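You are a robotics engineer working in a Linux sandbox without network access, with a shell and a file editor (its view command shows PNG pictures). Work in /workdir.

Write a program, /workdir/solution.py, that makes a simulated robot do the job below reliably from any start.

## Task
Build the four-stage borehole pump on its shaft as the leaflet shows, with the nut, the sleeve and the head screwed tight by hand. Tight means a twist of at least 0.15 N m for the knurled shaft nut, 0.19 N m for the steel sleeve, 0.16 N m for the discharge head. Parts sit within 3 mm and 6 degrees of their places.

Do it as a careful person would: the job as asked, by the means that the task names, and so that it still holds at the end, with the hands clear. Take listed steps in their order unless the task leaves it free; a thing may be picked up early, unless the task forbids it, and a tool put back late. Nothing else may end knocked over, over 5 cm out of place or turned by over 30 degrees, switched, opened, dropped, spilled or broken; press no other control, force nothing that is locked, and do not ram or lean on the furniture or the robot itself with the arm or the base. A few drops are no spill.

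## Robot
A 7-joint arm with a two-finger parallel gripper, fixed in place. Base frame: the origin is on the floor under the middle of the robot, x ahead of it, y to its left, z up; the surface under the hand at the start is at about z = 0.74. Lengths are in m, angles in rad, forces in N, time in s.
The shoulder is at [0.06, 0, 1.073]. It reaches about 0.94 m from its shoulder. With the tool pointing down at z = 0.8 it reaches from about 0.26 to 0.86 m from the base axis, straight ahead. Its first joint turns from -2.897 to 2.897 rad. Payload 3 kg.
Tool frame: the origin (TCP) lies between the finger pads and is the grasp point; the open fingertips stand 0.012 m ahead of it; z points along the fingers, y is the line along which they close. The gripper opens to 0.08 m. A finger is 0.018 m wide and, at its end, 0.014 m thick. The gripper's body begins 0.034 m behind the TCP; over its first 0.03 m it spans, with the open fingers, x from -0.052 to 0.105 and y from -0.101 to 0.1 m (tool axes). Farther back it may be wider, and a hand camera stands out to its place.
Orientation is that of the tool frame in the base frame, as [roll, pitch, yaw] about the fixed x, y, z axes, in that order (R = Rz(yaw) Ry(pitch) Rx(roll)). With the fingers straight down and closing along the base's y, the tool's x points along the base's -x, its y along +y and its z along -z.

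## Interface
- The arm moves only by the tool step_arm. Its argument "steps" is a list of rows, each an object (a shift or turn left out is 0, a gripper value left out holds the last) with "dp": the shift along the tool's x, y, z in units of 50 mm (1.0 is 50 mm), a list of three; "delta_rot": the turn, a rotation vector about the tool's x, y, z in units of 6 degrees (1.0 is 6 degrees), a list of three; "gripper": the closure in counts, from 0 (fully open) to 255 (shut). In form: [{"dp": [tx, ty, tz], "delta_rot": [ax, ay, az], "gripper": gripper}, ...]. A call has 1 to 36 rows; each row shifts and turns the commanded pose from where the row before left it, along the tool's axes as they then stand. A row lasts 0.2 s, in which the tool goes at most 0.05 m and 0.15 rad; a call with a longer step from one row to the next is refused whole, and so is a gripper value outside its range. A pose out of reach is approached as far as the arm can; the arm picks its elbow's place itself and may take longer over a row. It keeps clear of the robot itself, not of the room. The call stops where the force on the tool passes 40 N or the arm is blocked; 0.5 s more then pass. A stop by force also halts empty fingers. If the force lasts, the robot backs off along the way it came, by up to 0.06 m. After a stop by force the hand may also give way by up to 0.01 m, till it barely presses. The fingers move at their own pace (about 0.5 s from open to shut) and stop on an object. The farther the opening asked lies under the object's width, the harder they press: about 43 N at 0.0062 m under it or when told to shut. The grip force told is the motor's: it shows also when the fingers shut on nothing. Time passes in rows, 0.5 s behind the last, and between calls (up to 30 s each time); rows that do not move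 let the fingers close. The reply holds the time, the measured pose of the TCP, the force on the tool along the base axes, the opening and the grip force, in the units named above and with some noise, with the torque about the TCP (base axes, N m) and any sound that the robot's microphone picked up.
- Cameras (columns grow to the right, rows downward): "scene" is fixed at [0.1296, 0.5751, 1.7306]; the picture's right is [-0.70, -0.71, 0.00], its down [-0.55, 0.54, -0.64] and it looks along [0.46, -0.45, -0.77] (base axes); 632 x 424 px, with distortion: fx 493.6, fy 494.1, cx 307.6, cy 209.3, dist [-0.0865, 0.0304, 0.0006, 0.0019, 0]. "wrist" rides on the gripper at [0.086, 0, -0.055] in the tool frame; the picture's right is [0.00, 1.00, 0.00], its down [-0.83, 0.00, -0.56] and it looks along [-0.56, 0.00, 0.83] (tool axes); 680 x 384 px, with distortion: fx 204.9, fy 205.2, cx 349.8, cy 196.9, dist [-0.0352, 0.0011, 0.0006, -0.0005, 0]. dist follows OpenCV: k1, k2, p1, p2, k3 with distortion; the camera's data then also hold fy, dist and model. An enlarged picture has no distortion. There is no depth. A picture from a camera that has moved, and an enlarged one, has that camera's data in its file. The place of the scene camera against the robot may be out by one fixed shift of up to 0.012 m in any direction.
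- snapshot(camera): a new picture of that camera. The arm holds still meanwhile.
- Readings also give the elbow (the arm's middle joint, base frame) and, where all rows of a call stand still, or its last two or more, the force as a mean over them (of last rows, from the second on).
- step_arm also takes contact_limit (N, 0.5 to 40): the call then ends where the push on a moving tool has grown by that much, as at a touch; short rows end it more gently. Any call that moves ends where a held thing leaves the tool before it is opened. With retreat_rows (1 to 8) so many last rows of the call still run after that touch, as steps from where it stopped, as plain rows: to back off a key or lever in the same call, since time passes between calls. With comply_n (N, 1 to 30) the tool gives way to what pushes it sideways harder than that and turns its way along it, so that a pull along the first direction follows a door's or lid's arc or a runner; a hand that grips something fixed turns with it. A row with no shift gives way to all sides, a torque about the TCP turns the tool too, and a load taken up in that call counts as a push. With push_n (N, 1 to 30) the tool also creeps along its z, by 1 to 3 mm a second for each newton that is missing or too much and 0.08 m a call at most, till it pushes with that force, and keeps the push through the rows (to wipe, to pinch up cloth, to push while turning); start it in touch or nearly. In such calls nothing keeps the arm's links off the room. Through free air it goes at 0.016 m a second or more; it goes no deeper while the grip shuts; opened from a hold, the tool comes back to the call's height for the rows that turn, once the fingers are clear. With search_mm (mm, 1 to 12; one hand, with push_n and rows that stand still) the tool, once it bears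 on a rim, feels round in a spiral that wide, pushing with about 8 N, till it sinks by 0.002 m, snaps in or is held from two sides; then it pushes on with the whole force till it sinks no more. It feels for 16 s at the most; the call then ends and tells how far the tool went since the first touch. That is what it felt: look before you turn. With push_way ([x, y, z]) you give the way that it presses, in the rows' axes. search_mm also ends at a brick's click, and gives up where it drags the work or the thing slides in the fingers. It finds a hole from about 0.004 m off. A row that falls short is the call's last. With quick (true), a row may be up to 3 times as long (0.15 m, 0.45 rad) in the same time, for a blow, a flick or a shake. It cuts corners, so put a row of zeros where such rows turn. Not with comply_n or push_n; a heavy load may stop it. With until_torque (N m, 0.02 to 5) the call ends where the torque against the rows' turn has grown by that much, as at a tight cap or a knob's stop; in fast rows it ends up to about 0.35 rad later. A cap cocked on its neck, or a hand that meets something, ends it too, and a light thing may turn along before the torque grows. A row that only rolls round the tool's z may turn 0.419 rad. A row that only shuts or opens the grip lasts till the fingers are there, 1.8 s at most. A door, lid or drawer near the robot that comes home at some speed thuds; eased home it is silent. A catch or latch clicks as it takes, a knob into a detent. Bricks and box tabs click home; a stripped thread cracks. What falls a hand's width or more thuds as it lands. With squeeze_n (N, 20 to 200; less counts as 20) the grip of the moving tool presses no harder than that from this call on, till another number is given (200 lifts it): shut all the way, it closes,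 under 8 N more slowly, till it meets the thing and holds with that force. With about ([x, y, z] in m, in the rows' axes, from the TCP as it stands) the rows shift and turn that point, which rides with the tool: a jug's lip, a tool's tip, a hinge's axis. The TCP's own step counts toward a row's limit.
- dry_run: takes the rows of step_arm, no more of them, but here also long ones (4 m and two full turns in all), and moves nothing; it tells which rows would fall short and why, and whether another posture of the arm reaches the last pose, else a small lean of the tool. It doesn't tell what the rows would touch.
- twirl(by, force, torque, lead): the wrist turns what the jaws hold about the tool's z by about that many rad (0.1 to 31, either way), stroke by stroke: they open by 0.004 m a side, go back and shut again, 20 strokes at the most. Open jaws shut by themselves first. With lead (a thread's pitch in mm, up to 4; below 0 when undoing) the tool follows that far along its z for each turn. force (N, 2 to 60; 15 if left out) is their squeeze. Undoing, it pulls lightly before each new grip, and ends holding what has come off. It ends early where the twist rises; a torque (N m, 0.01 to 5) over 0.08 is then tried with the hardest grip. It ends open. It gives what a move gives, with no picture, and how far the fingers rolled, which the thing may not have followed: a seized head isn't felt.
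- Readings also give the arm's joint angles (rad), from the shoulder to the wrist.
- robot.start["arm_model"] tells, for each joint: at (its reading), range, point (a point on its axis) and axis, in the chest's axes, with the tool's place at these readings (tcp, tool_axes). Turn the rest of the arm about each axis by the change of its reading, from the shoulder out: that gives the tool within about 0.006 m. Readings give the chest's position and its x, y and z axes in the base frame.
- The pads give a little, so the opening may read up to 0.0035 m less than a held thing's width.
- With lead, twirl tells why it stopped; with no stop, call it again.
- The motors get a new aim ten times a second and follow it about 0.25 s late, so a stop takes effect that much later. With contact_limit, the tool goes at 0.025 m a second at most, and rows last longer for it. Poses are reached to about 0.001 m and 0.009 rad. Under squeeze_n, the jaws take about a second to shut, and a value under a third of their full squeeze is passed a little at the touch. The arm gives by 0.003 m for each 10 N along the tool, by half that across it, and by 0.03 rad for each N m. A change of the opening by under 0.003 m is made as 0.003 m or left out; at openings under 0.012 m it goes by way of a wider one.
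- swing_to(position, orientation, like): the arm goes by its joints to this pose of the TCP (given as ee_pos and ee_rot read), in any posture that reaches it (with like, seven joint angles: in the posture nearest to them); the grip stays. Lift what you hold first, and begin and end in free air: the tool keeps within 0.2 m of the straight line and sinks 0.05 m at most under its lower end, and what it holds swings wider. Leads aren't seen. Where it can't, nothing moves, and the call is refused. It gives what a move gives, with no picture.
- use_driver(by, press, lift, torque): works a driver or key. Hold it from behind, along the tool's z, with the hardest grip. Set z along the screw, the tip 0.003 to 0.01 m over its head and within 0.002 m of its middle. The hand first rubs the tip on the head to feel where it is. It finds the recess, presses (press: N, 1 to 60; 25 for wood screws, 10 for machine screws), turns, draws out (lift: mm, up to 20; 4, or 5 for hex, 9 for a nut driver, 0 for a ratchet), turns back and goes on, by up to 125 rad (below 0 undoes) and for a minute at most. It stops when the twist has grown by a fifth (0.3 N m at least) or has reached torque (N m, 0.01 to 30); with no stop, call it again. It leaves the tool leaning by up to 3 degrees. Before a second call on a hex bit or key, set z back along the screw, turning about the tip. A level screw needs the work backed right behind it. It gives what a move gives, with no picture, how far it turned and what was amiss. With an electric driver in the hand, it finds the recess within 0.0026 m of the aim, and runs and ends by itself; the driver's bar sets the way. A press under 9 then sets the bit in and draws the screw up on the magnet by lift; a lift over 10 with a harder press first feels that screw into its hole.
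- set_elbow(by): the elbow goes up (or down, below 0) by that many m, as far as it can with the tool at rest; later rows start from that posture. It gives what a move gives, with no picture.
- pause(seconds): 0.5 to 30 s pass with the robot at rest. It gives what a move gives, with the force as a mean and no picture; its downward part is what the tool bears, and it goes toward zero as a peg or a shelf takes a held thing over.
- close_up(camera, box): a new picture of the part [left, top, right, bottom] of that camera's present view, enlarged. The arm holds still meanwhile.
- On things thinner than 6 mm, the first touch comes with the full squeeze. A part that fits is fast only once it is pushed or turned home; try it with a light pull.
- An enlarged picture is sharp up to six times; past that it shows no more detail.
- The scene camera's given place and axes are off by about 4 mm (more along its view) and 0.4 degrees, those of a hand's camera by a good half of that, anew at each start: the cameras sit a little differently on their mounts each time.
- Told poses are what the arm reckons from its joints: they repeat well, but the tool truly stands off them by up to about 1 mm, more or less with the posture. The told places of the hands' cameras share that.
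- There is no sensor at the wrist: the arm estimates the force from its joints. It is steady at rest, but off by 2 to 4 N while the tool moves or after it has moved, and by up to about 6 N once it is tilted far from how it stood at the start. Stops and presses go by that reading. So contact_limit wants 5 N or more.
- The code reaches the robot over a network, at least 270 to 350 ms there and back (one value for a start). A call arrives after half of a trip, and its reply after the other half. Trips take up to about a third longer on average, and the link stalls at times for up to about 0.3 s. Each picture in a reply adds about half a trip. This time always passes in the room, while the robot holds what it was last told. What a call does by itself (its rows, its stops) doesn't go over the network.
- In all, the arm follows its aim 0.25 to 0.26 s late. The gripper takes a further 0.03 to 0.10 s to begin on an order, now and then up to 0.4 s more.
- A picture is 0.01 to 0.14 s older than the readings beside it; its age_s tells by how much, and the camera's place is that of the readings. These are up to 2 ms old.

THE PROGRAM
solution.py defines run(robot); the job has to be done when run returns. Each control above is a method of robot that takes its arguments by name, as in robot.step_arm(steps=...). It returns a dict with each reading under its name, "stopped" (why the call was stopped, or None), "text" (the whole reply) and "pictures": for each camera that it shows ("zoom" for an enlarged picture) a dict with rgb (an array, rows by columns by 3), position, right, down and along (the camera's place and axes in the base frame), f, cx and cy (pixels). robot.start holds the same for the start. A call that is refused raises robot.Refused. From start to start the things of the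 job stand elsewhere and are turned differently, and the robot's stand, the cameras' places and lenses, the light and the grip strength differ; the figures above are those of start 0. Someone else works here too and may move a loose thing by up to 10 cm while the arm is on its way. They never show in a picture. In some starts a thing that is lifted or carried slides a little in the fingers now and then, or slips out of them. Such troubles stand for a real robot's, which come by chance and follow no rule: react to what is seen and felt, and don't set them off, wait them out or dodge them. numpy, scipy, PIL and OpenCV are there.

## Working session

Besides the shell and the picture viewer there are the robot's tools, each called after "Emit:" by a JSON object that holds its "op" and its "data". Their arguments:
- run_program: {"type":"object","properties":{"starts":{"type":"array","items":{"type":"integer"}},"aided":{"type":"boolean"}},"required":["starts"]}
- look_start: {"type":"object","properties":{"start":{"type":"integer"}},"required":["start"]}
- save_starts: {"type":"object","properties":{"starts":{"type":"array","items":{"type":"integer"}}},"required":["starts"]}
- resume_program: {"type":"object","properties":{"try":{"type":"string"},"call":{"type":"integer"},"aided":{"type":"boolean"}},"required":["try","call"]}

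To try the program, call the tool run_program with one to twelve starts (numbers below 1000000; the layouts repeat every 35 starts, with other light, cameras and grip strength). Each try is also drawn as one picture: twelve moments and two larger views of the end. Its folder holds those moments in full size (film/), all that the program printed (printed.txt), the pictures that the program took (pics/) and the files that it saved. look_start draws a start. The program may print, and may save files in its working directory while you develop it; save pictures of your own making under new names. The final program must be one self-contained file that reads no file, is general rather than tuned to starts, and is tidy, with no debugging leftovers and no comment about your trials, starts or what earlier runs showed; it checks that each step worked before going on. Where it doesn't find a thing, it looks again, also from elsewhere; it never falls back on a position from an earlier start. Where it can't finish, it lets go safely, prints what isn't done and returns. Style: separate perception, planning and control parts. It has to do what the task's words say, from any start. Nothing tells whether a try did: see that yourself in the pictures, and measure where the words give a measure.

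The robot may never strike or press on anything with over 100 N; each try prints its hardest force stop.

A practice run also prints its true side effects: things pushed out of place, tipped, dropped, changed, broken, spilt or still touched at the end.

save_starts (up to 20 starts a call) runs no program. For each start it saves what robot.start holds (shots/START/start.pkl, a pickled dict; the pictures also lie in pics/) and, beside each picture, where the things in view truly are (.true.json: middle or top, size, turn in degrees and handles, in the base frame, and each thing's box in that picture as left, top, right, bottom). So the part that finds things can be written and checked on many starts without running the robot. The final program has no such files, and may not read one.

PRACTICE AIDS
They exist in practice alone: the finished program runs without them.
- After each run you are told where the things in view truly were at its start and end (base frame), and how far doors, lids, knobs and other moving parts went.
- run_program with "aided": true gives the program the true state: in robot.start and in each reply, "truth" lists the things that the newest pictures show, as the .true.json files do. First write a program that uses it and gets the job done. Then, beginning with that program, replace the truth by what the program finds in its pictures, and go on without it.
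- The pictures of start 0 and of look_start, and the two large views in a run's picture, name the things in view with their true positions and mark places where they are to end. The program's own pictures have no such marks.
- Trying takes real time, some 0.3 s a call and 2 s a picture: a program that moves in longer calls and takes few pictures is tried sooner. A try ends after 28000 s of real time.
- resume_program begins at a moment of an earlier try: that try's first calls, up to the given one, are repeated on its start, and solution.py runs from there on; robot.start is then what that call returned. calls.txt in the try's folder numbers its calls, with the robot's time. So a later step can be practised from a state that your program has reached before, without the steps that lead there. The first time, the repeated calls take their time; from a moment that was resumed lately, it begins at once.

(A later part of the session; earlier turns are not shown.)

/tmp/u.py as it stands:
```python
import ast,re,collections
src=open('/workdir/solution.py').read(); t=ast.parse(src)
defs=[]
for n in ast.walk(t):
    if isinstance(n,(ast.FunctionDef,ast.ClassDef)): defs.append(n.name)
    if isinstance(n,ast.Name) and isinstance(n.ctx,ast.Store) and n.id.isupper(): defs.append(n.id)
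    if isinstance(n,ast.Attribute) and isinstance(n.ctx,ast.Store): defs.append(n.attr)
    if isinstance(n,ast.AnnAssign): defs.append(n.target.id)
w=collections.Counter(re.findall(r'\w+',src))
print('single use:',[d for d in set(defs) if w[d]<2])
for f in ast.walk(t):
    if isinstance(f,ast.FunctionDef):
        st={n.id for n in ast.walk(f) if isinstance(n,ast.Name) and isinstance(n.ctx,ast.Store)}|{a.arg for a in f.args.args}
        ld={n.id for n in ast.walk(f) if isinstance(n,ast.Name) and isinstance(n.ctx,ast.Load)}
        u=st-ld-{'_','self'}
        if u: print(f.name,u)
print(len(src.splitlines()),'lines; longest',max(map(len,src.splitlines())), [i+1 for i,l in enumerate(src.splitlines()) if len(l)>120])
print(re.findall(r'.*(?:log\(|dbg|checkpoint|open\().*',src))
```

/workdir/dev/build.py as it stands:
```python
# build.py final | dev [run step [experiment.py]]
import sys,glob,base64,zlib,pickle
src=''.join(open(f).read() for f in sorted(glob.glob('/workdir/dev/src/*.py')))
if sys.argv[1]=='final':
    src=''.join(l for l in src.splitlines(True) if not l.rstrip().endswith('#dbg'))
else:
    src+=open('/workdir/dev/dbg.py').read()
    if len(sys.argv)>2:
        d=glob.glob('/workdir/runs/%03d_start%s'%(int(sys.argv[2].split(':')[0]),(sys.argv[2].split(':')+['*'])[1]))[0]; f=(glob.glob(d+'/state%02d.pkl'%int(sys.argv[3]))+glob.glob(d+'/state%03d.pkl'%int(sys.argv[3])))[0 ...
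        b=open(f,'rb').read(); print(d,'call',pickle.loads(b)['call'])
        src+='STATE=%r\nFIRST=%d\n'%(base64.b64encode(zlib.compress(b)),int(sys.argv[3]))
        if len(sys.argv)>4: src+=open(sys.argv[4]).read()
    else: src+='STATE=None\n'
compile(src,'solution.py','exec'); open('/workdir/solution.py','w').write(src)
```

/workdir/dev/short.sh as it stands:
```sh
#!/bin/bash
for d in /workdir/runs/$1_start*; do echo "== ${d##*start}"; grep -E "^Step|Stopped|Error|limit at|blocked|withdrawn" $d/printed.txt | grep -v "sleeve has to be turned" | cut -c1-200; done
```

Emit:
{"op": "run_program", "data": {"starts": [222,223,224,225,226,227,228,229,232,234,237,239]}}

```text
start 222: the program ran to its end; ended at 1683 s after 675 calls; force stops 0; side effects: none; picture: runs/076_start222/film.png
truly, at the start (base frame, m): stage impeller middle [0.52, 0.201, 0.751], turned -172.0 degrees; diffuser bowl middle [0.44, 0.275, 0.751], turned -44.0 degrees; stage impeller middle [0.41, 0.398, 0.751], turned 122.0 degrees; diffuser bowl middle [0.602, 0.166, 0.751], turned 64.0 degrees; stage impeller middle [0.761, 0.403, 0.751], turned 14.0 degrees; diffuser bowl middle [0.586, 0.494, 0.751], turned -5.0 degrees; stage impeller middle [0.39, 0.589, 0.751], turned -127.0 degrees; diffuser bowl middle [0.741, 0.239, 0.751], turned 180.0 degrees; shaft bush middle [0.739, 0.477, 0.746], turned -142.0 degrees; valve seat middle [0.463, 0.533, 0.758], turned 138.0 degrees; check valve middle [0.42, 0.66, 0.752], turned 75.0 degrees; knurled shaft nut middle [0.686, 0.439, 0.746], turned 57.0 degrees; steel sleeve middle [0.712, 0.099, 0.768], turned -31.0 degrees; discharge head middle [0.7, 0.337, 0.759], turned -19.0 degrees
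truly, at the end (base frame, m): valve seat middle [0.569, 0.357, 0.899], turned 125.0 degrees; check valve middle [0.568, 0.358, 0.925], turned 50.0 degrees; steel sleeve middle [0.569, 0.357, 0.856], turned -148.0 degrees; discharge head middle [0.569, 0.357, 0.939], turned -55.0 degrees; leaflet middle [0.789, 0.63, 0.873], turned -41.0 degrees
 pump [0.0695 0.2497 0.6828] 0.27290769848352 0.96
[666 1650 p130]    feel [-0.1985  0.362  -0.4828] [-0.9  1.4 -1. ]
[671 1656 p130]    settle [ 0.1015 -0.938  -0.6828] [ 0.0436 -0.0985 -0.2863]
[672 1679 p130]    ! the twist at the wrist rose to the torque asked for None [0.5694 0.3565 0.9548] [0.4 0.8 1.6] 0.0653 
[672 1679 p130]    twirl [0.5694 0.3565 0.9548] 0.0653 1.03 3
[674 1681 p131]   on pump [-0.0888  0.1265  0.4435] 0.4282534881597223 0.95
The pump is built.
END [675, 1683.1, 131]

start 223: the program ran to its end; ended at 1697 s after 701 calls; force stops 0; side effects: none; picture: runs/076_start223/film.png
truly, at the start (base frame, m): stage impeller middle [0.517, -0.239, 0.751], turned 18.0 degrees; diffuser bowl middle [0.726, -0.229, 0.751], turned 5.0 degrees; stage impeller middle [0.689, -0.14, 0.751], turned 97.0 degrees; diffuser bowl middle [0.591, -0.316, 0.751], turned 91.0 degrees; stage impeller middle [0.481, -0.12, 0.751], turned 171.0 degrees; diffuser bowl middle [0.407, -0.23, 0.751], turned -113.0 degrees; stage impeller middle [0.646, -0.236, 0.751], turned -12.0 degrees; diffuser bowl middle [0.562, -0.441, 0.751], turned -76.0 degrees; shaft bush middle [0.584, 0.036, 0.746], turned 56.0 degrees; valve seat middle [0.653, 0.165, 0.758], turned -120.0 degrees; check valve middle [0.653, 0.012, 0.752], turned 47.0 degrees; knurled shaft nut middle [0.776, -0.09, 0.746],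 turned 90.0 degrees; steel sleeve middle [0.605, -0.554, 0.768], turned -10.0 degrees; discharge head middle [0.717, -0.395, 0.759], turned 39.0 degrees
truly, at the end (base frame, m): valve seat middle [0.605, -0.15, 0.899], turned -152.0 degrees; check valve middle [0.606, -0.15, 0.925], turned 25.0 degrees; steel sleeve middle [0.605, -0.15, 0.856], turned -15.0 degrees; discharge head middle [0.605, -0.15, 0.939], turned 40.0 degrees; leaflet middle [0.928, -0.02, 0.873], turned -85.0 degrees
 0.2725 -0.1879] 0.0679960392355906 0.98
[696 1668 p153]    feel [-0.3082  0.7544 -0.7121] [-1.7 -0.5 -2.1]
[697 1669 p153]    settle [ 0.2918 -0.4456  0.4879] [-0.2577  0.2353  0.1108]
[698 1693 p153]    ! the twist at the wrist rose to the torque asked for None [ 0.6048 -0.15    0.9548] [-1.7  0.8  0.2] 0.0653 
[698 1693 p153]    twirl [ 0.6048 -0.15    0.9548] 0.0653 1.117 3
[700 1694 p154]   on pump [-0.1296  0.0267  0.0715] 0.4498239290591288 0.96
The pump is built.
END [701, 1696.6, 154]

start 224: the program ran to its end; ended at 1214 s after 493 calls; force stops 0; side effects: none; picture: runs/076_start224/film.png
truly, at the start (base frame, m): stage impeller middle [0.45, 0.629, 0.751], turned 91.0 degrees; diffuser bowl middle [0.857, 0.27, 0.751], turned -20.0 degrees; stage impeller middle [0.584, 0.592, 0.751], turned 177.0 degrees; diffuser bowl middle [0.892, 0.166, 0.751], turned -64.0 degrees; stage impeller middle [0.427, 0.503, 0.751], turned -154.0 degrees; diffuser bowl middle [0.791, 0.111, 0.751], turned 173.0 degrees; stage impeller middle [0.388, 0.37, 0.751], turned 175.0 degrees; diffuser bowl middle [0.455, 0.221, 0.751], turned -74.0 degrees; shaft bush middle [0.74, 0.336, 0.746], turned -109.0 degrees; valve seat middle [0.377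, 0.571, 0.758], turned -84.0 degrees; check valve middle [0.614, 0.537, 0.752], turned 41.0 degrees; knurled shaft nut middle [0.537, 0.487, 0.746], turned 178.0 degrees; steel sleeve middle [0.663, 0.168, 0.768], turned -172.0 degrees; discharge head middle [0.745, 0.453, 0.759], turned -125.0 degrees
truly, at the end (base frame, m): valve seat middle [0.569, 0.357, 0.899], turned -99.0 degrees; check valve middle [0.569, 0.356, 0.925], turned 35.0 degrees; steel sleeve middle [0.569, 0.357, 0.856], turned 153.0 degrees; discharge head middle [0.569, 0.357, 0.939], turned -135.0 degrees; leaflet middle [0.817, 0.631, 0.873], turned -35.0 degrees
on pump [ 0.0237 -0.0796  0.3842] 0.26803279408814956 0.95
[488 1186 p96]    feel [0.3129 0.1752 0.2158] [-0.6 -1.6  0.7]
[489 1187 p96]    settle [ 0.2129 -0.0248  0.1158] [ 0.2977  0.2839 -0.1386]
[490 1210 p96]    ! the twist at the wrist rose to the torque asked for None [0.5689 0.3585 0.9545] [ 0.3 -0.2  1.4] 0.0653 
[490 1210 p96]    twirl [0.5689 0.3585 0.9545] 0.0653 0.593 3
[492 1212 p97]   on pump [0.1036 0.2071 0.2097] 0.3119876654702137 0.98
The pump is built.
END [493, 1214.0, 97]

start 225: the program ran to its end; ended at 1136 s after 471 calls; force stops 0; side effects: none; picture: runs/076_start225/film.png
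truly, at the start (base frame, m): stage impeller middle [0.717, 0.227, 0.751], turned 88.0 degrees; diffuser bowl middle [0.551, 0.089, 0.751], turned 150.0 degrees; stage impeller middle [0.773, 0.101, 0.751], turned 81.0 degrees; diffuser bowl middle [0.67, -0.182, 0.751], turned 128.0 degrees; stage impeller middle [0.798, -0.128, 0.751], turned -133.0 degrees; diffuser bowl middle [0.615, -0.297, 0.751], turned -178.0 degrees; stage impeller middle [0.664, 0.075, 0.751], turned 14.0 degrees; diffuser bowl middle [0.454, -0.425, 0.751], turned 16.0 degrees; shaft bush middle [0.825, 0.045, 0.746], turned -109.0 degrees; valve seat middle [0.446, 0.157, 0.758], turned 151.0 degrees; check valve middle [0.532, -0.18, 0.752], turned -34.0 degrees; knurled shaft nut middle [0.674, -0.011, 0.746], turned 123.0 degrees; steel sleeve middle [0.423, -0.106, 0.768], turned 179.0 degrees; discharge head middle [0.754, -0.227, 0.759], turned -95.0 degrees
truly, at the end (base frame, m): valve seat middle [0.605, -0.1, 0.899], turned 120.0 degrees; check valve middle [0.605, -0.099, 0.925], turned -4.0 degrees; steel sleeve middle [0.605, -0.1, 0.856], turned 99.0 degrees; discharge head middle [0.605, -0.1, 0.939], turned -90.0 degrees; leaflet middle [0.967, -0.154, 0.873], turned -88.0 degrees
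 0.1207 -0.1389  0.479 ] 0.43082635976284717 0.96
[466 1109 p95]    feel [-0.0517  0.276  -0.779 ] [ 0.7 -0.7  0.8]
[467 1110 p95]    settle [0.0483 0.376  0.821 ] [-0.5673  0.2162  0.258 ]
[468 1132 p95]    ! the twist at the wrist rose to the torque asked for None [ 0.605  -0.0991  0.9561] [ 0.3 -1.4 -0.2] 0.0647 
[468 1132 p95]    twirl [ 0.605  -0.0991  0.9561] 0.0647 0.035 2
[470 1133 p96]   on pump [-0.0972  0.2007  0.3983] 0.3627223700246654 0.97
The pump is built.
END [471, 1135.8, 96]

start 226: the program ran to its end; ended at 1001 s after 415 calls; force stops 0; side effects: none; picture: runs/076_start226/film.png
truly, at the start (base frame, m): stage impeller middle [0.671, -0.304, 0.751], turned 143.0 degrees; diffuser bowl middle [0.467, -0.437, 0.751], turned 158.0 degrees; stage impeller middle [0.596, 0.002, 0.751], turned 40.0 degrees; diffuser bowl middle [0.434, -0.175, 0.751], turned -52.0 degrees; stage impeller middle [0.76, 0.189, 0.751], turned 87.0 degrees; diffuser bowl middle [0.499, -0.013, 0.751], turned 7.0 degrees; stage impeller middle [0.7, -0.004, 0.751], turned -140.0 degrees; diffuser bowl middle [0.593, -0.325, 0.751], turned 87.0 degrees; shaft bush middle [0.523, -0.249, 0.746], turned 178.0 degrees; valve seat middle [0.573, 0.133, 0.758], turned -17.0 degrees; check valve middle [0.733, 0.063, 0.752], turned 18.0 degrees; knurled shaft nut middle [0.794, 0.012, 0.746], turned 27.0 degrees; steel sleeve middle [0.785, -0.433, 0.768], turned -175.0 degrees; discharge head middle [0.763, -0.142, 0.759], turned 25.0 degrees
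truly, at the end (base frame, m): valve seat middle [0.605, -0.15, 0.899], turned -47.0 degrees; check valve middle [0.605, -0.15, 0.925], turned 0.0 degrees; steel sleeve middle [0.605, -0.15, 0.856], turned -101.0 degrees; discharge head middle [0.605, -0.15, 0.939], turned 20.0 degrees; leaflet middle [0.965, -0.099, 0.873], turned -98.0 degrees
 [ 0.0161 -0.0828  0.2405] 0.4339575928975783 0.97
[410 971 p84]    feel [ 0.3513 -0.0514 -0.4405] [ 0.6 -0.8  0.8]
[411 972 p84]    settle [ 0.0513 -0.5514  0.0595] [-0.1046 -0.1026  0.1989]
[412 997 p84]    ! the twist at the wrist rose to the torque asked for None [ 0.6047 -0.1502  0.9553] [ 0.4 -0.4 -0.7] 0.0644 
[412 997 p84]    twirl [ 0.6047 -0.1502  0.9553] 0.0644 1.204 3
[414 998 p85]   on pump [ 0.0904  0.2723 -0.1962] 0.38120179410379074 0.95
The pump is built.
END [415, 1000.6, 85]

start 227: the program ran to its end; ended at 1588 s after 637 calls; force stops 0; side effects: none; picture: runs/076_start227/film.png
truly, at the start (base frame, m): stage impeller middle [0.501, 0.564, 0.751], turned 3.0 degrees; diffuser bowl middle [0.605, 0.333, 0.751], turned -101.0 degrees; stage impeller middle [0.416, 0.446, 0.751], turned 31.0 degrees; diffuser bowl middle [0.587, 0.2, 0.751], turned -82.0 degrees; stage impeller middle [0.708, 0.34, 0.751], turned 157.0 degrees; diffuser bowl middle [0.453, 0.285, 0.751], turned -102.0 degrees; stage impeller middle [0.314, 0.475, 0.751], turned -126.0 degrees; diffuser bowl middle [0.709, 0.179, 0.751], turned -128.0 degrees; shaft bush middle [0.599, 0.486, 0.746], turned 42.0 degrees; valve seat middle [0.375, 0.658, 0.758], turned -92.0 degrees; check valve middle [0.464, 0.713, 0.752], turned 25.0 degrees; knurled shaft nut middle [0.555, 0.504, 0.746], turned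 -62.0 degrees; steel sleeve middle [0.858, 0.353, 0.768], turned 88.0 degrees; discharge head middle [0.677, 0.466, 0.759], turned 169.0 degrees
truly, at the end (base frame, m): valve seat middle [0.534, 0.392, 0.899], turned -114.0 degrees; check valve middle [0.534, 0.392, 0.925], turned -8.0 degrees; steel sleeve middle [0.534, 0.392, 0.856], turned 0.0 degrees; discharge head middle [0.534, 0.392, 0.939], turned -165.0 degrees; leaflet middle [0.737, 0.705, 0.873], turned -50.0 degrees
0.1457 -0.2011  0.363 ] 0.36281100424278884 0.97
[631 1557 p125]    feel [ 0.1563 -0.0479 -0.663 ] [-1.7 -0.7  2.1]
[633 1559 p125]    settle [ 0.1563 -0.2479 -0.163 ] [0.0035 0.1946 0.1638]
[634 1584 p125]    ! the twist at the wrist rose to the torque asked for None [0.5339 0.3927 0.9546] [-0.6 -1.4  3.4] 0.0651 
[634 1584 p125]    twirl [0.5339 0.3927 0.9546] 0.0651 2.112 3
[636 1586 p126]   on pump [-0.1328  0.2699 -0.4434] 0.48622122124407324 0.98
The pump is built.
END [637, 1588.2, 126]

start 228: the program ran to its end; ended at 1552 s after 625 calls; force stops 0; side effects: none; picture: runs/076_start228/film.png
truly, at the start (base frame, m): stage impeller middle [0.413, 0.448, 0.751], turned 172.0 degrees; diffuser bowl middle [0.541, 0.145, 0.751], turned 3.0 degrees; stage impeller middle [0.596, 0.422, 0.751], turned 139.0 degrees; diffuser bowl middle [0.775, 0.256, 0.751], turned -42.0 degrees; stage impeller middle [0.621, 0.069, 0.751], turned -155.0 degrees; diffuser bowl middle [0.746, 0.052, 0.751], turned 88.0 degrees; stage impeller middle [0.746, 0.345, 0.751], turned -14.0 degrees; diffuser bowl middle [0.618, 0.146, 0.751], turned -120.0 degrees; shaft bush middle [0.451, 0.389, 0.746], turned 178.0 degrees; valve seat middle [0.488, 0.289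, 0.758], turned 15.0 degrees; check valve middle [0.697, 0.48, 0.752], turned -175.0 degrees; knurled shaft nut middle [0.666, 0.354, 0.746], turned -132.0 degrees; steel sleeve middle [0.489, 0.041, 0.768], turned -27.0 degrees; discharge head middle [0.778, 0.167, 0.759], turned 15.0 degrees
truly, at the end (base frame, m): valve seat middle [0.605, 0.25, 0.899], turned 6.0 degrees; check valve middle [0.605, 0.251, 0.925], turned 161.0 degrees; steel sleeve middle [0.605, 0.25, 0.856], turned -21.0 degrees; discharge head middle [0.605, 0.25, 0.939], turned 20.0 degrees; leaflet middle [0.953, 0.267, 0.873], turned -85.0 degrees
0586 -0.0817  0.4032] 0.33359211645620457 0.96
[619 1532 p127]    feel [-0.6599  0.8815 -0.2032] [-0.8  2.  -0.8]
[620 1533 p127]    settle [ 0.5401 -0.2185 -0.0032] [-0.1914  0.3452 -0.1635]
[621 1546 p127]    ! the twist at the wrist rose to the torque asked for None [0.6045 0.2509 0.9549] [-0.6  2.1  0.5] 0.0652 
[621 1546 p127]    twirl [0.6045 0.2509 0.9549] 0.0652 0.192 2
[624 1550 p128]   on pump [ 0.0342 -0.1955  0.0167] 0.4398757179851565 0.95
The pump is built.
END [625, 1552.2, 128]

start 229: the program ran to its end; ended at 1541 s after 624 calls; force stops 0; side effects: none; picture: runs/076_start229/film.png
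truly, at the start (base frame, m): stage impeller middle [0.798, 0.21, 0.751], turned -173.0 degrees; diffuser bowl middle [0.653, 0.123, 0.751], turned -20.0 degrees; stage impeller middle [0.648, 0.245, 0.751], turned -106.0 degrees; diffuser bowl middle [0.575, -0.152, 0.751], turned -29.0 degrees; stage impeller middle [0.659, -0.184, 0.751], turned 88.0 degrees; diffuser bowl middle [0.572, -0.276, 0.751], turned -27.0 degrees; stage impeller middle [0.517, 0.046, 0.751], turned 48.0 degrees; diffuser bowl middle [0.477, -0.147, 0.751], turned 103.0 degrees; shaft bush middle [0.711, 0.001, 0.746], turned -35.0 degrees; valve seat middle [0.459, -0.05, 0.758], turned -118.0 degrees; check valve middle [0.582, 0.245, 0.752], turned -92.0 degrees; knurled shaft nut middle [0.725, -0.047, 0.746], turned -69.0 degrees; steel sleeve middle [0.705, -0.288, 0.768], turned 31.0 degrees; discharge head middle [0.799, -0.054, 0.759], turned 94.0 degrees
truly, at the end (base frame, m): valve seat middle [0.605, -0.05, 0.899], turned -117.0 degrees; check valve middle [0.605, -0.05, 0.925], turned -121.0 degrees; steel sleeve middle [0.605, -0.05, 0.856], turned -67.0 degrees; discharge head middle [0.605, -0.05, 0.939], turned 81.0 degrees; leaflet middle [0.965, -0.065, 0.873], turned -83.0 degrees
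.0253 -0.0562 -0.3466] 0.5016555784916547 0.95
[619 1515 p122]    feel [-0.012   0.0402  0.1466] [-1.9 -2.4  1.5]
[620 1516 p122]    settle [0.188  0.1402 0.5466] [ 0.0571 -0.1978  0.2304]
[621 1537 p122]    ! the twist at the wrist rose to the torque asked for None [ 0.6048 -0.0501  0.9554] [-2.  -1.7  1. ] 0.0647 
[621 1537 p122]    twirl [ 0.6048 -0.0501  0.9554] 0.0647 0.297 2
[623 1539 p123]   on pump [0.3012 0.0963 0.0675] 0.4274041588016168 0.95
The pump is built.
END [624, 1541.0, 123]

start 232: the program ran to its end; ended at 1547 s after 616 calls; force stops 0; side effects: none; picture: runs/076_start232/film.png
truly, at the start (base frame, m): stage impeller middle [0.587, 0.268, 0.751], turned -29.0 degrees; diffuser bowl middle [0.654, -0.015, 0.751], turned -106.0 degrees; stage impeller middle [0.446, 0.265, 0.751], turned 53.0 degrees; diffuser bowl middle [0.516, 0.091, 0.751], turned -145.0 degrees; stage impeller middle [0.783, 0.326, 0.751], turned -143.0 degrees; diffuser bowl middle [0.553, -0.099, 0.751], turned -174.0 degrees; stage impeller middle [0.719, 0.212, 0.751], turned 10.0 degrees; diffuser bowl middle [0.615, -0.201, 0.751], turned -171.0 degrees; shaft bush middle [0.742, -0.172, 0.746], turned 164.0 degrees; valve seat middle [0.826, 0.239, 0.758], turned -8.0 degrees; check valve middle [0.475, 0.196, 0.752], turned -159.0 degrees; knurled shaft nut middle [0.716, -0.004, 0.746], turned 107.0 degrees; steel sleeve middle [0.771, -0.301, 0.768], turned 4.0 degrees; discharge head middle [0.796, -0.062, 0.759], turned -10.0 degrees
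truly, at the end (base frame, m): valve seat middle [0.655, 0.099, 0.899], turned -9.0 degrees; check valve middle [0.655, 0.1, 0.925], turned -175.0 degrees; steel sleeve middle [0.655, 0.1, 0.856], turned -47.0 degrees; discharge head middle [0.655, 0.1, 0.939], turned 10.0 degrees; leaflet middle [1.016, 0.182, 0.873], turned -81.0 degrees
]   on pump [0.2  0.33 1.96] 0.2424020219055586 0.96
[609 1501 p116]    feel [ 0.2122  0.7692 -0.0605] [ 1.4 -0.4  1.2]
[612 1504 p116]    settle [ 0.1122  0.5692 -0.1605] [0.1304 0.117  0.1301]
[613 1542 p116]    ! the twist at the wrist rose to the torque asked for None [0.6549 0.0998 0.955 ] [ 1.5 -2.4  1.5] 0.0654 
[613 1542 p116]    twirl [0.6549 0.0998 0.955 ] 0.0654 6.213 4
[615 1544 p117]   on pump [0.2705 0.1387 0.3507] 0.2909245829474567 0.94
The pump is built.
END [616, 1546.4, 117]

start 234: the program ran to its end; ended at 1654 s after 651 calls; force stops 1, the hardest at 40 N; side effects: none; picture: runs/076_start234/film.png
truly, at the start (base frame, m): stage impeller middle [0.506, 0.372, 0.751], turned 55.0 degrees; diffuser bowl middle [0.491, 0.193, 0.751], turned 175.0 degrees; stage impeller middle [0.422, 0.686, 0.751], turned -47.0 degrees; diffuser bowl middle [0.858, 0.277, 0.751], turned -73.0 degrees; stage impeller middle [0.526, 0.585, 0.751], turned -66.0 degrees; diffuser bowl middle [0.627, 0.38, 0.751], turned 173.0 degrees; stage impeller middle [0.35, 0.541, 0.751], turned 48.0 degrees; diffuser bowl middle [0.423, 0.353, 0.751], turned -69.0 degrees; shaft bush middle [0.687, 0.454, 0.746], turned 108.0 degrees; valve seat middle [0.353, 0.738, 0.758], turned -73.0 degrees; check valve middle [0.604, 0.556, 0.752], turned 70.0 degrees; knurled shaft nut middle [0.67, 0.597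, 0.746], turned 174.0 degrees; steel sleeve middle [0.692, 0.242, 0.768], turned 131.0 degrees; discharge head middle [0.735, 0.342, 0.759], turned 31.0 degrees
truly, at the end (base frame, m): valve seat middle [0.534, 0.463, 0.899], turned -105.0 degrees; check valve middle [0.534, 0.464, 0.925], turned 59.0 degrees; steel sleeve middle [0.534, 0.463, 0.856], turned 7.0 degrees; discharge head middle [0.534, 0.463, 0.939], turned 45.0 degrees; leaflet middle [0.804, 0.672, 0.873], turned -47.0 degrees
.3875 -0.0894  0.397 ] 0.4545703729050015 0.96
[645 1622 p130]    feel [-0.2526  0.3095  1.003 ] [-0.4  1.   0.1]
[647 1624 p130]    settle [-0.2526  0.5095  0.003 ] [-0.3442  0.1555 -0.0277]
[648 1650 p130]    ! the twist at the wrist rose to the torque asked for None [0.5339 0.4627 0.955 ] [-1.6 -0.6  1. ] 0.0643 
[648 1650 p130]    twirl [0.5339 0.4627 0.955 ] 0.0643 1.833 3
[650 1651 p131]   on pump [-0.0232  0.3291  0.014 ] 0.3707897362396252 0.97
The pump is built.
END [651, 1653.6, 131]

start 237: the program ran to its end; ended at 1549 s after 619 calls; force stops 1, the hardest at 40 N; side effects: none; picture: runs/076_start237/film.png
truly, at the start (base frame, m): stage impeller middle [0.516, 0.307, 0.751], turned -31.0 degrees; diffuser bowl middle [0.496, -0.146, 0.751], turned 2.0 degrees; stage impeller middle [0.556, 0.144, 0.751], turned -160.0 degrees; diffuser bowl middle [0.649, -0.165, 0.751], turned 96.0 degrees; stage impeller middle [0.799, 0.087, 0.751], turned 104.0 degrees; diffuser bowl middle [0.486, -0.357, 0.751], turned -128.0 degrees; stage impeller middle [0.463, 0.114, 0.751], turned 174.0 degrees; diffuser bowl middle [0.687, 0.05, 0.751], turned -68.0 degrees; shaft bush middle [0.674, 0.307, 0.746], turned -173.0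 degrees; valve seat middle [0.648, 0.149, 0.758], turned 71.0 degrees; check valve middle [0.767, 0.182, 0.752], turned -8.0 degrees; knurled shaft nut middle [0.707, -0.114, 0.746], turned -157.0 degrees; steel sleeve middle [0.73, -0.36, 0.768], turned 73.0 degrees; discharge head middle [0.802, -0.166, 0.759], turned 171.0 degrees
truly, at the end (base frame, m): valve seat middle [0.605, -0.051, 0.899], turned 51.0 degrees; check valve middle [0.605, -0.05, 0.925], turned -29.0 degrees; steel sleeve middle [0.605, -0.05, 0.856], turned 146.0 degrees; discharge head middle [0.605, -0.05, 0.939], turned 164.0 degrees; leaflet middle [0.966, 0.027, 0.873], turned -91.0 degrees
-0.013  -0.0658] 0.15361115546803542 0.96
[614 1519 p121]    feel [-0.1037  0.0874 -0.4342] [-0.5 -0.7 -0.8]
[615 1520 p121]    settle [-0.0037  0.3874 -0.1342] [-0.1715 -0.0259  0.3828]
[616 1544 p121]    ! the twist at the wrist rose to the torque asked for None [ 0.6049 -0.0499  0.9542] [-0.7 -0.6 -3.3] 0.0654 
[616 1544 p121]    twirl [ 0.6049 -0.0499  0.9542] 0.0654 1.03 3
[618 1546 p122]   on pump [-0.1971  0.6084  0.1255] 0.5019008025481596 0.98
The pump is built.
END [619, 1548.4, 122]

start 239: the program ran to its end; ended at 1636 s after 704 calls; force stops 0; side effects: none; picture: runs/076_start239/film.png
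truly, at the start (base frame, m): stage impeller middle [0.532, 0.092, 0.751], turned 113.0 degrees; diffuser bowl middle [0.502, -0.097, 0.751], turned -50.0 degrees; stage impeller middle [0.815, -0.008, 0.751], turned 124.0 degrees; diffuser bowl middle [0.613, -0.18, 0.751], turned -64.0 degrees; stage impeller middle [0.739, 0.238, 0.751], turned -32.0 degrees; diffuser bowl middle [0.523, -0.001, 0.751], turned 48.0 degrees; stage impeller middle [0.741, 0.031, 0.751], turned -138.0 degrees; diffuser bowl middle [0.718, -0.351, 0.751], turned -123.0 degrees; shaft bush middle [0.607, 0.049, 0.746], turned -118.0 degrees; valve seat middle [0.684, 0.163, 0.758], turned 83.0 degrees; check valve middle [0.847, 0.188, 0.752], turned 81.0 degrees; knurled shaft nut middle [0.753, -0.057, 0.746], turned -31.0 degrees; steel sleeve middle [0.51, -0.267, 0.768], turned 70.0 degrees; discharge head middle [0.778, -0.207, 0.759], turned 113.0 degrees
truly, at the end (base frame, m): valve seat middle [0.655, -0.05, 0.899], turned 74.0 degrees; check valve middle [0.655, -0.05, 0.925], turned 79.0 degrees; steel sleeve middle [0.655, -0.05, 0.856], turned 5.0 degrees; discharge head middle [0.655, -0.05, 0.939], turned 109.0 degrees; leaflet middle [1.009, 0.047, 0.873], turned -83.0 degrees
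-0.3696  0.3059] 0.4010002740719114 0.96
[698 1606 p145]    feel [ 0.0633 -0.2809 -0.4059] [-1.1 -0.9 -0.4]
[700 1608 p145]    settle [ 0.1633 -0.3809  0.4941] [-0.0262  0.0874 -0.2786]
[701 1632 p145]    ! the twist at the wrist rose to the torque asked for None [ 0.6554 -0.0495  0.9556] [-1.7 -1.3 -0.3] 0.0648 
[701 1632 p145]    twirl [ 0.6554 -0.0495  0.9556] 0.0648 1.658 3
[703 1634 p146]   on pump [ 0.247   0.1757 -0.0653] 0.1936933405038863 0.97
The pump is built.
END [704, 1635.8, 146]
```

```bash
cd /workdir && dev/short.sh 076
```

```text
== 222
Step 2: the diffuser bowl is no longer where it was.
== 223
Step 7: the stage impeller slipped in the fingers.
Step 11: the valve seat is not in its place.
== 224
== 225
Step 2: the diffuser bowl slipped in the fingers.
== 226
== 227
Step 10: the fingers missed the shaft nut.
== 228
Step 14: the discharge head slipped in the fingers.
== 229
Step 1: the stage impeller is no longer where it was.
== 232
== 234
Step 1: the stage impeller is no longer where it was.
Step 11: the valve seat is not in its place.
[441 950 p93]    ! stopped in row 1: the force on the tool passed its limit at 40 N (the  None [0.5718 0.1893 0.8763] [-1.9 -0.7 -0.4] 0.0559 
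== 237
Step 5: the fingers missed the stage impeller.
[569 1372 p114]    ! the force on the tool passed its limit at 40 N (the readings are from  None [ 0.6051 -0.05    0.9199] [-3.  -1.4 -1.9] 0.0555 
== 239
Step 13: the steel sleeve slipped in the fingers.
Step 13: the steel sleeve slipped in the fingers.
```

```bash
cd /workdir && cp -r dev/src dev/src_076 && python3 dev/build.py final && python3 - <<'E'
import re
s=open('solution.py').read()
t=re.sub(r'\n{4,}','\n\n\n',s); t=re.sub(r'(?<=[^\n=])\n(# ={20,}\n# [^\n]*\n# ={20,}\n)', r'\n\n\n\1', t)
open('solution.py','w').write(t)
E
python3 /tmp/u.py; wc -l solution.py; grep -n -E "dbg|log\(|open\(|pickle|truth|checkpoint" solution.py; cp solution.py dev/final_77.py; diff dev/final_60.py solution.py | grep -c '^[<>]'; sed -n 1,45p solution.py
```

```text
single use: ['run', '__matmul__']
blank {'mask'}
2175 lines; longest 120 []
['            smooth = cv2.GaussianBlur(np.log(self.rgb.astype(np.float32) + 20), (0, 0), blur)', '    log = cv2.GaussianBlur(np.log(rgb.astype(np.float32) + 8), (0, 0), 0.7)']
2175 solution.py
367:            smooth = cv2.GaussianBlur(np.log(self.rgb.astype(np.float32) + 20), (0, 0), blur)
479:    log = cv2.GaussianBlur(np.log(rgb.astype(np.float32) + 8), (0, 0), 0.7)
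124
"""Builds the four-stage borehole pump on its shaft.

Parts of the program:
  shapes      what the parts look like and how they are held
  perception  colour survey of the bench, edge fits of single parts, camera calibration
  planning    reach, clearance, choice of grasps and of free places
  control     arm motions
  job         the steps of the leaflet, each checked before the next
"""
import copy
import itertools
from dataclasses import dataclass, field

import cv2
import numpy as np
from scipy.ndimage import maximum_filter1d
from scipy.spatial.transform import Rotation

MM = 1e-3
DEG = np.pi / 180
TABLE_Z = 0.74
UP = np.array([0.0, 0.0, 1.0])
SHOULDER = np.array([0.06, 0.0, 1.073])


class Trouble(Exception):
    """A step did not work."""


def rot(vector):
    return Rotation.from_rotvec(vector).as_matrix()


def rotvec(matrix):
    return Rotation.from_matrix(matrix).as_rotvec()


def rot_z(angle):
    return rot([0, 0, angle])


def unit(v):
    return v / np.maximum(np.linalg.norm(v, axis=-1, keepdims=True), 1e-12)
```

Emit:
{"op": "run_program", "data": {"starts": [30,31,32,33,34,125,128,131,162,196,248,259]}}

```text
start 30: the program ran to its end; ended at 1768 s after 733 calls; force stops 0; side effects: none; picture: runs/077_start30/film.png
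truly, at the start (base frame, m): stage impeller middle [0.279, 0.487, 0.751], turned -165.0 degrees; diffuser bowl middle [0.644, 0.303, 0.751], turned 152.0 degrees; stage impeller middle [0.332, 0.533, 0.751], turned 169.0 degrees; diffuser bowl middle [0.38, 0.292, 0.751], turned 67.0 degrees; stage impeller middle [0.533, 0.256, 0.751], turned -109.0 degrees; diffuser bowl middle [0.573, 0.146, 0.751], turned 101.0 degrees; stage impeller middle [0.495, 0.552, 0.751], turned 69.0 degrees; diffuser bowl middle [0.728, 0.149, 0.751], turned -144.0 degrees; shaft bush middle [0.495, 0.671, 0.746], turned 37.0 degrees; valve seat middle [0.597, 0.527, 0.758], turned 55.0 degrees; check valve middle [0.518, 0.478, 0.752], turned 84.0 degrees; knurled shaft nut middle [0.665, 0.503, 0.746], turned 14.0 degrees; steel sleeve middle [0.868, 0.257, 0.768], turned 58.0 degrees; discharge head middle [0.735, 0.397, 0.759], turned 20.0 degrees
truly, at the end (base frame, m): valve seat middle [0.534, 0.392, 0.899], turned 51.0 degrees; check valve middle [0.534, 0.392, 0.925], turned 93.0 degrees; steel sleeve middle [0.534, 0.392, 0.856], turned 32.0 degrees; discharge head middle [0.534, 0.392, 0.939], turned 34.0 degrees; leaflet middle [0.768, 0.668, 0.873], turned -58.0 degrees
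Step 5: the fingers missed the stage impeller.
Step 7: the stage impeller slipped in the fingers.
Step 13: the steel sleeve slipped in the fingers.
Step 13: no thread is found; the steel sleeve has to be turned over.
Step 13: the steel sleeve slipped in the fingers.
The pump is built.

start 31: the program ran to its end; ended at 1063 s after 426 calls; force stops 1, the hardest at 40 N; side effects: none; picture: runs/077_start31/film.png
truly, at the start (base frame, m): stage impeller middle [0.656, 0.333, 0.751], turned 122.0 degrees; diffuser bowl middle [0.449, 0.007, 0.751], turned 124.0 degrees; stage impeller middle [0.809, 0.2, 0.751], turned -60.0 degrees; diffuser bowl middle [0.577, -0.197, 0.751], turned -72.0 degrees; stage impeller middle [0.669, 0.108, 0.751], turned 147.0 degrees; diffuser bowl middle [0.671, -0.123, 0.751], turned -86.0 degrees; stage impeller middle [0.717, 0.245, 0.751], turned -43.0 degrees; diffuser bowl middle [0.692, -0.253, 0.751], turned 67.0 degrees; shaft bush middle [0.547, -0.133, 0.746], turned 27.0 degrees; valve seat middle [0.543, 0.26, 0.758], turned 83.0 degrees; check valve middle [0.409, 0.083, 0.752], turned 82.0 degrees; knurled shaft nut middle [0.819, -0.037, 0.746], turned 118.0 degrees; steel sleeve middle [0.627, -0.392, 0.768], turned 150.0 degrees; discharge head middle [0.719, 0.002, 0.759], turned 105.0 degrees
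truly, at the end (base frame, m): valve seat middle [0.605, 0.001, 0.899], turned 53.0 degrees; check valve middle [0.605, 0.001, 0.925], turned 72.0 degrees; steel sleeve middle [0.605, 0.0, 0.856], turned -77.0 degrees; discharge head middle [0.605, 0.0, 0.939], turned 146.0 degrees; leaflet middle [0.977, 0.023, 0.873], turned -90.0 degrees
The pump is built.

start 32: the program ran to its end; ended at 1564 s after 595 calls; force stops 1, the hardest at 40 N; side effects: none; picture: runs/077_start32/film.png
truly, at the start (base frame, m): stage impeller middle [0.754, -0.255, 0.751], turned -107.0 degrees; diffuser bowl middle [0.619, -0.419, 0.751], turned -20.0 degrees; stage impeller middle [0.519, -0.146, 0.751], turned -21.0 degrees; diffuser bowl middle [0.512, -0.281, 0.751], turned 55.0 degrees; stage impeller middle [0.578, 0.076, 0.751], turned 75.0 degrees; diffuser bowl middle [0.506, -0.068, 0.751], turned -177.0 degrees; stage impeller middle [0.391, -0.049, 0.751], turned 104.0 degrees; diffuser bowl middle [0.433, -0.332, 0.751], turned 9.0 degrees; shaft bush middle [0.68, -0.397, 0.746], turned 78.0 degrees; valve seat middle [0.675, 0.026, 0.758], turned -30.0 degrees; check valve middle [0.597, -0.012, 0.752], turned -61.0 degrees; knurled shaft nut middle [0.698, -0.062, 0.746], turned 54.0 degrees; steel sleeve middle [0.65, -0.522, 0.768], turned 2.0 degrees; discharge head middle [0.667, -0.253, 0.759], turned -164.0 degrees
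truly, at the end (base frame, m): valve seat middle [0.606, -0.15, 0.899], turned -50.0 degrees; check valve middle [0.606, -0.15, 0.925], turned -71.0 degrees; steel sleeve middle [0.605, -0.15, 0.856], turned -55.0 degrees; discharge head middle [0.605, -0.15, 0.939], turned -130.0 degrees; leaflet middle [0.927, -0.078, 0.873], turned -90.0 degrees
Step 8: the diffuser bowl is no longer where it was.
Step 13: no thread is found; the steel sleeve has to be turned over.
The pump is built.

start 33: the program ran to its end; ended at 1063 s after 425 calls; force stops 0; side effects: none; picture: runs/077_start33/film.png
truly, at the start (base frame, m): stage impeller middle [0.325, 0.59, 0.751], turned -74.0 degrees; diffuser bowl middle [0.336, 0.4, 0.751], turned -76.0 degrees; stage impeller middle [0.256, 0.525, 0.751], turned 128.0 degrees; diffuser bowl middle [0.768, 0.139, 0.751], turned 43.0 degrees; stage impeller middle [0.445, 0.367, 0.751], turned 47.0 degrees; diffuser bowl middle [0.596, 0.209, 0.751], turned -174.0 degrees; stage impeller middle [0.357, 0.492, 0.751], turned 93.0 degrees; diffuser bowl middle [0.62, 0.338, 0.751], turned -126.0 degrees; shaft bush middle [0.624, 0.426, 0.746], turned -16.0 degrees; valve seat middle [0.143, 0.49, 0.758], turned -116.0 degrees; check valve middle [0.456, 0.573, 0.752], turned 72.0 degrees; knurled shaft nut middle [0.518, 0.554, 0.746], turned -167.0 degrees; steel sleeve middle [0.769, 0.315, 0.768], turned -108.0 degrees; discharge head middle [0.625, 0.546, 0.759], turned -149.0 degrees
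truly, at the end (base frame, m): valve seat middle [0.499, 0.428, 0.899], turned -152.0 degrees; check valve middle [0.499, 0.428, 0.925], turned 56.0 degrees; steel sleeve middle [0.499, 0.428, 0.856], turned 169.0 degrees; discharge head middle [0.499, 0.428, 0.939], turned -145.0 degrees; leaflet middle [0.77, 0.634, 0.873], turned -49.0 degrees
The pump is built.

start 34: the program ran to its end; ended at 1138 s after 484 calls; force stops 0; side effects: none; picture: runs/077_start34/film.png
truly, at the start (base frame, m): stage impeller middle [0.577, 0.142, 0.751], turned -169.0 degrees; diffuser bowl middle [0.472, -0.232, 0.751], turned 63.0 degrees; stage impeller middle [0.69, 0.106, 0.751], turned 46.0 degrees; diffuser bowl middle [0.511, -0.328, 0.751], turned 112.0 degrees; stage impeller middle [0.544, -0.056, 0.751], turned -71.0 degrees; diffuser bowl middle [0.759, -0.016, 0.751], turned -56.0 degrees; stage impeller middle [0.84, 0.158, 0.751], turned -30.0 degrees; diffuser bowl middle [0.531, -0.149, 0.751], turned 109.0 degrees; shaft bush middle [0.764, -0.146, 0.746], turned -137.0 degrees; valve seat middle [0.85, -0.055, 0.758], turned -94.0 degrees; check valve middle [0.653, -0.26, 0.752], turned 156.0 degrees; knurled shaft nut middle [0.847, -0.209, 0.746], turned -99.0 degrees; steel sleeve middle [0.695, -0.383, 0.768], turned -109.0 degrees; discharge head middle [0.8, -0.331, 0.759], turned -163.0 degrees
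truly, at the end (base frame, m): valve seat middle [0.655, -0.1, 0.899], turned -96.0 degrees; check valve middle [0.655, -0.101, 0.925], turned 166.0 degrees; steel sleeve middle [0.655, -0.1, 0.856], turned 111.0 degrees; discharge head middle [0.655, -0.1, 0.939], turned -131.0 degrees; leaflet middle [1.003, -0.082, 0.873], turned -91.0 degrees
The pump is built.

start 125: the program ran to its end; ended at 1496 s after 568 calls; force stops 0; side effects: none; picture: runs/077_start125/film.png
truly, at the start (base frame, m): stage impeller middle [0.561, 0.053, 0.751], turned 78.0 degrees; diffuser bowl middle [0.619, -0.214, 0.751], turned 137.0 degrees; stage impeller middle [0.752, 0.123, 0.751], turned 101.0 degrees; diffuser bowl middle [0.52, -0.373, 0.751], turned -149.0 degrees; stage impeller middle [0.38, 0.031, 0.751], turned -29.0 degrees; diffuser bowl middle [0.502, -0.153, 0.751], turned -27.0 degrees; stage impeller middle [0.774, -0.053, 0.751], turned -89.0 degrees; diffuser bowl middle [0.478, -0.025, 0.751], turned -172.0 degrees; shaft bush middle [0.575, 0.131, 0.746], turned 162.0 degrees; valve seat middle [0.583, 0.287, 0.758], turned 157.0 degrees; check valve middle [0.63, 0.125, 0.752], turned 162.0 degrees; knurled shaft nut middle [0.791, 0.03, 0.746], turned -5.0 degrees; steel sleeve middle [0.667, -0.409, 0.768], turned -84.0 degrees; discharge head middle [0.788, -0.15, 0.759], turned 65.0 degrees
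truly, at the end (base frame, m): valve seat middle [0.604, -0.05, 0.899], turned 126.0 degrees; check valve middle [0.604, -0.051, 0.925], turned 151.0 degrees; steel sleeve middle [0.605, -0.05, 0.856], turned -35.0 degrees; discharge head middle [0.605, -0.05, 0.939], turned 80.0 degrees; leaflet middle [0.963, -0.057, 0.873], turned -85.0 degrees
Step 13: no thread is found; the steel sleeve has to be turned over.
The pump is built.

start 128: the program ran to its end; ended at 1584 s after 633 calls; force stops 0; side effects: none; picture: runs/077_start128/film.png
truly, at the start (base frame, m): stage impeller middle [0.384, 0.081, 0.751], turned -39.0 degrees; diffuser bowl middle [0.654, 0.254, 0.751], turned -21.0 degrees; stage impeller middle [0.386, 0.211, 0.751], turned -101.0 degrees; diffuser bowl middle [0.606, -0.203, 0.751], turned -100.0 degrees; stage impeller middle [0.534, 0.136, 0.751], turned -62.0 degrees; diffuser bowl middle [0.56, -0.122, 0.751], turned -164.0 degrees; stage impeller middle [0.732, 0.358, 0.751], turned -74.0 degrees; diffuser bowl middle [0.706, -0.242, 0.751], turned -46.0 degrees; shaft bush middle [0.526, -0.038, 0.746], turned -173.0 degrees; valve seat middle [0.849, 0.254, 0.758], turned 178.0 degrees; check valve middle [0.633, 0.173, 0.752], turned -73.0 degrees; knurled shaft nut middle [0.702, 0.153, 0.746], turned 155.0 degrees; steel sleeve middle [0.428, -0.202, 0.768], turned -94.0 degrees; discharge head middle [0.648, -0.095, 0.759], turned 30.0 degrees
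truly, at the end (base frame, m): valve seat middle [0.605, 0.049, 0.899], turned 163.0 degrees; check valve middle [0.606, 0.049, 0.925], turned -82.0 degrees; steel sleeve middle [0.605, 0.05, 0.856], turned 173.0 degrees; discharge head middle [0.605, 0.05, 0.939], turned 39.0 degrees; leaflet middle [0.972, -0.013, 0.873], turned -83.0 degrees
Step 13: no thread is found; the steel sleeve has to be turned over.
The pump is built.

start 131: the program ran to its end; ended at 1746 s after 715 calls; force stops 0; side effects: none; picture: runs/077_start131/film.png
truly, at the start (base frame, m): stage impeller middle [0.391, 0.652, 0.751], turned -128.0 degrees; diffuser bowl middle [0.405, 0.327, 0.751], turned -87.0 degrees; stage impeller middle [0.513, 0.753, 0.751], turned -144.0 degrees; diffuser bowl middle [0.528, 0.227, 0.751], turned -83.0 degrees; stage impeller middle [0.46, 0.678, 0.751], turned -52.0 degrees; diffuser bowl middle [0.535, 0.609, 0.751], turned -15.0 degrees; stage impeller middle [0.608, 0.535, 0.751], turned 60.0 degrees; diffuser bowl middle [0.737, 0.42, 0.751], turned 57.0 degrees; shaft bush middle [0.573, 0.376, 0.746], turned 127.0 degrees; valve seat middle [0.43, 0.778, 0.758], turned 89.0 degrees; check valve middle [0.565, 0.694, 0.752], turned -1.0 degrees; knurled shaft nut middle [0.442, 0.585, 0.746], turned -71.0 degrees; steel sleeve middle [0.829, 0.201, 0.768], turned -34.0 degrees; discharge head middle [0.665, 0.377, 0.759], turned -123.0 degrees
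truly, at the end (base frame, m): valve seat middle [0.534, 0.463, 0.899], turned 62.0 degrees; check valve middle [0.534, 0.462, 0.925], turned -43.0 degrees; steel sleeve middle [0.534, 0.463, 0.856], turned -149.0 degrees; discharge head middle [0.534, 0.463, 0.939], turned -133.0 degrees; leaflet middle [0.779, 0.685, 0.873], turned -45.0 degrees
Step 1: the stage impeller is no longer where it was.
Step 10: the shaft nut slipped in the fingers.
Step 13: no thread is found; the steel sleeve has to be turned over.
The pump is built.

start 162: the program ran to its end; ended at 1499 s after 611 calls; force stops 0; side effects: none; picture: runs/077_start162/film.png
truly, at the start (base frame, m): stage impeller middle [0.587, 0.268, 0.751], turned -29.0 degrees; diffuser bowl middle [0.654, -0.015, 0.751], turned -106.0 degrees; stage impeller middle [0.446, 0.265, 0.751], turned 53.0 degrees; diffuser bowl middle [0.516, 0.091, 0.751], turned -145.0 degrees; stage impeller middle [0.783, 0.326, 0.751], turned -143.0 degrees; diffuser bowl middle [0.553, -0.099, 0.751], turned -174.0 degrees; stage impeller middle [0.719, 0.212, 0.751], turned 10.0 degrees; diffuser bowl middle [0.615, -0.201, 0.751], turned -171.0 degrees; shaft bush middle [0.742, -0.172, 0.746], turned 164.0 degrees; valve seat middle [0.826, 0.239, 0.758], turned -8.0 degrees; check valve middle [0.475, 0.196, 0.752], turned -159.0 degrees; knurled shaft nut middle [0.716, -0.004, 0.746], turned 107.0 degrees; steel sleeve middle [0.771, -0.301, 0.768], turned 4.0 degrees; discharge head middle [0.796, -0.062, 0.759], turned -10.0 degrees
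truly, at the end (base frame, m): valve seat middle [0.655, 0.099, 0.899], turned -6.0 degrees; check valve middle [0.656, 0.099, 0.925], turned -179.0 degrees; steel sleeve middle [0.655, 0.1, 0.856], turned -49.0 degrees; discharge head middle [0.655, 0.1, 0.939], turned 9.0 degrees; leaflet middle [1.016, 0.182, 0.873], turned -81.0 degrees
Step 6: the diffuser bowl is no longer where it was.
Step 11: the valve seat is not in its place.
Step 13: no thread is found; the steel sleeve has to be turned over.
The pump is built.

start 196: the program ran to its end; ended at 1216 s after 514 calls; force stops 0; side effects: none; picture: runs/077_start196/film.png
truly, at the start (base frame, m): stage impeller middle [0.588, 0.086, 0.751], turned -36.0 degrees; diffuser bowl middle [0.462, -0.094, 0.751], turned -156.0 degrees; stage impeller middle [0.727, 0.07, 0.751], turned -169.0 degrees; diffuser bowl middle [0.462, -0.266, 0.751], turned 95.0 degrees; stage impeller middle [0.634, -0.154, 0.751], turned -175.0 degrees; diffuser bowl middle [0.437, 0.042, 0.751], turned -8.0 degrees; stage impeller middle [0.68, 0.251, 0.751], turned 10.0 degrees; diffuser bowl middle [0.631, -0.233, 0.751], turned 5.0 degrees; shaft bush middle [0.567, 0.363, 0.746], turned -180.0 degrees; valve seat middle [0.51, 0.281, 0.758], turned -15.0 degrees; check valve middle [0.433, 0.195, 0.752], turned 50.0 degrees; knurled shaft nut middle [0.698, -0.169, 0.746], turned -4.0 degrees; steel sleeve middle [0.72, -0.398, 0.768], turned 142.0 degrees; discharge head middle [0.765, -0.165, 0.759], turned 64.0 degrees
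truly, at the end (base frame, m): valve seat middle [0.605, -0.05, 0.899], turned -55.0 degrees; check valve middle [0.605, -0.05, 0.925], turned 20.0 degrees; steel sleeve middle [0.605, -0.05, 0.856], turned 57.0 degrees; discharge head middle [0.605, -0.05, 0.939], turned 70.0 degrees; leaflet middle [0.94, -0.047, 0.873], turned -89.0 degrees
Step 2: the diffuser bowl slipped in the fingers.
Step 13: the steel sleeve slipped in the fingers.
The pump is built.

start 248: the program ran to its end; ended at 1688 s after 686 calls; force stops 0; side effects: none; picture: runs/077_start248/film.png
truly, at the start (base frame, m): stage impeller middle [0.62, -0.213, 0.751], turned -87.0 degrees; diffuser bowl middle [0.736, -0.218, 0.751], turned -36.0 degrees; stage impeller middle [0.637, 0.206, 0.751], turned -94.0 degrees; diffuser bowl middle [0.415, -0.124, 0.751], turned -172.0 degrees; stage impeller middle [0.701, 0.19, 0.751], turned -80.0 degrees; diffuser bowl middle [0.593, -0.391, 0.751], turned -41.0 degrees; stage impeller middle [0.501, -0.016, 0.751], turned -68.0 degrees; diffuser bowl middle [0.797, -0.316, 0.751], turned -158.0 degrees; shaft bush middle [0.556, 0.316, 0.746], turned 29.0 degrees; valve seat middle [0.705, 0.088, 0.758], turned 109.0 degrees; check valve middle [0.56, 0.103, 0.752], turned -171.0 degrees; knurled shaft nut middle [0.745, -0.076, 0.746], turned -22.0 degrees; steel sleeve middle [0.44, -0.342, 0.768], turned 35.0 degrees; discharge head middle [0.675, -0.31, 0.759], turned -91.0 degrees
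truly, at the end (base frame, m): valve seat middle [0.605, -0.1, 0.899], turned 89.0 degrees; check valve middle [0.605, -0.1, 0.925], turned 170.0 degrees; steel sleeve middle [0.605, -0.1, 0.856], turned -45.0 degrees; discharge head middle [0.605, -0.1, 0.939], turned -70.0 degrees; leaflet middle [0.942, 0.015, 0.873], turned -101.0 degrees
Step 6: the diffuser bowl slipped in the fingers.
Step 8: the diffuser bowl is no longer where it was.
Step 9: the shaft bush slipped in the fingers.
Step 13: no thread is found; the steel sleeve has to be turned over.
Step 13: the steel sleeve slipped in the fingers.
The pump is built.

start 259: the program ran to its end; ended at 1182 s after 492 calls; force stops 0; side effects: none; picture: runs/077_start259/film.png
truly, at the start (base frame, m): stage impeller middle [0.45, 0.629, 0.751], turned 91.0 degrees; diffuser bowl middle [0.857, 0.27, 0.751], turned -20.0 degrees; stage impeller middle [0.584, 0.592, 0.751], turned 177.0 degrees; diffuser bowl middle [0.892, 0.166, 0.751], turned -64.0 degrees; stage impeller middle [0.427, 0.503, 0.751], turned -154.0 degrees; diffuser bowl middle [0.791, 0.111, 0.751], turned 173.0 degrees; stage impeller middle [0.388, 0.37, 0.751], turned 175.0 degrees; diffuser bowl middle [0.455, 0.221, 0.751], turned -74.0 degrees; shaft bush middle [0.74, 0.336, 0.746], turned -109.0 degrees; valve seat middle [0.377, 0.571, 0.758], turned -84.0 degrees; check valve middle [0.614, 0.537, 0.752], turned 41.0 degrees; knurled shaft nut middle [0.537, 0.487, 0.746], turned 178.0 degrees; steel sleeve middle [0.663, 0.168, 0.768], turned -172.0 degrees; discharge head middle [0.745, 0.453, 0.759], turned -125.0 degrees
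truly, at the end (base frame, m): valve seat middle [0.569, 0.358, 0.899], turned -108.0 degrees; check valve middle [0.568, 0.358, 0.925], turned 30.0 degrees; steel sleeve middle [0.569, 0.357, 0.856], turned 156.0 degrees; discharge head middle [0.569, 0.357, 0.939], turned -135.0 degrees; leaflet middle [0.817, 0.631, 0.873], turned -35.0 degrees
The pump is built.
```

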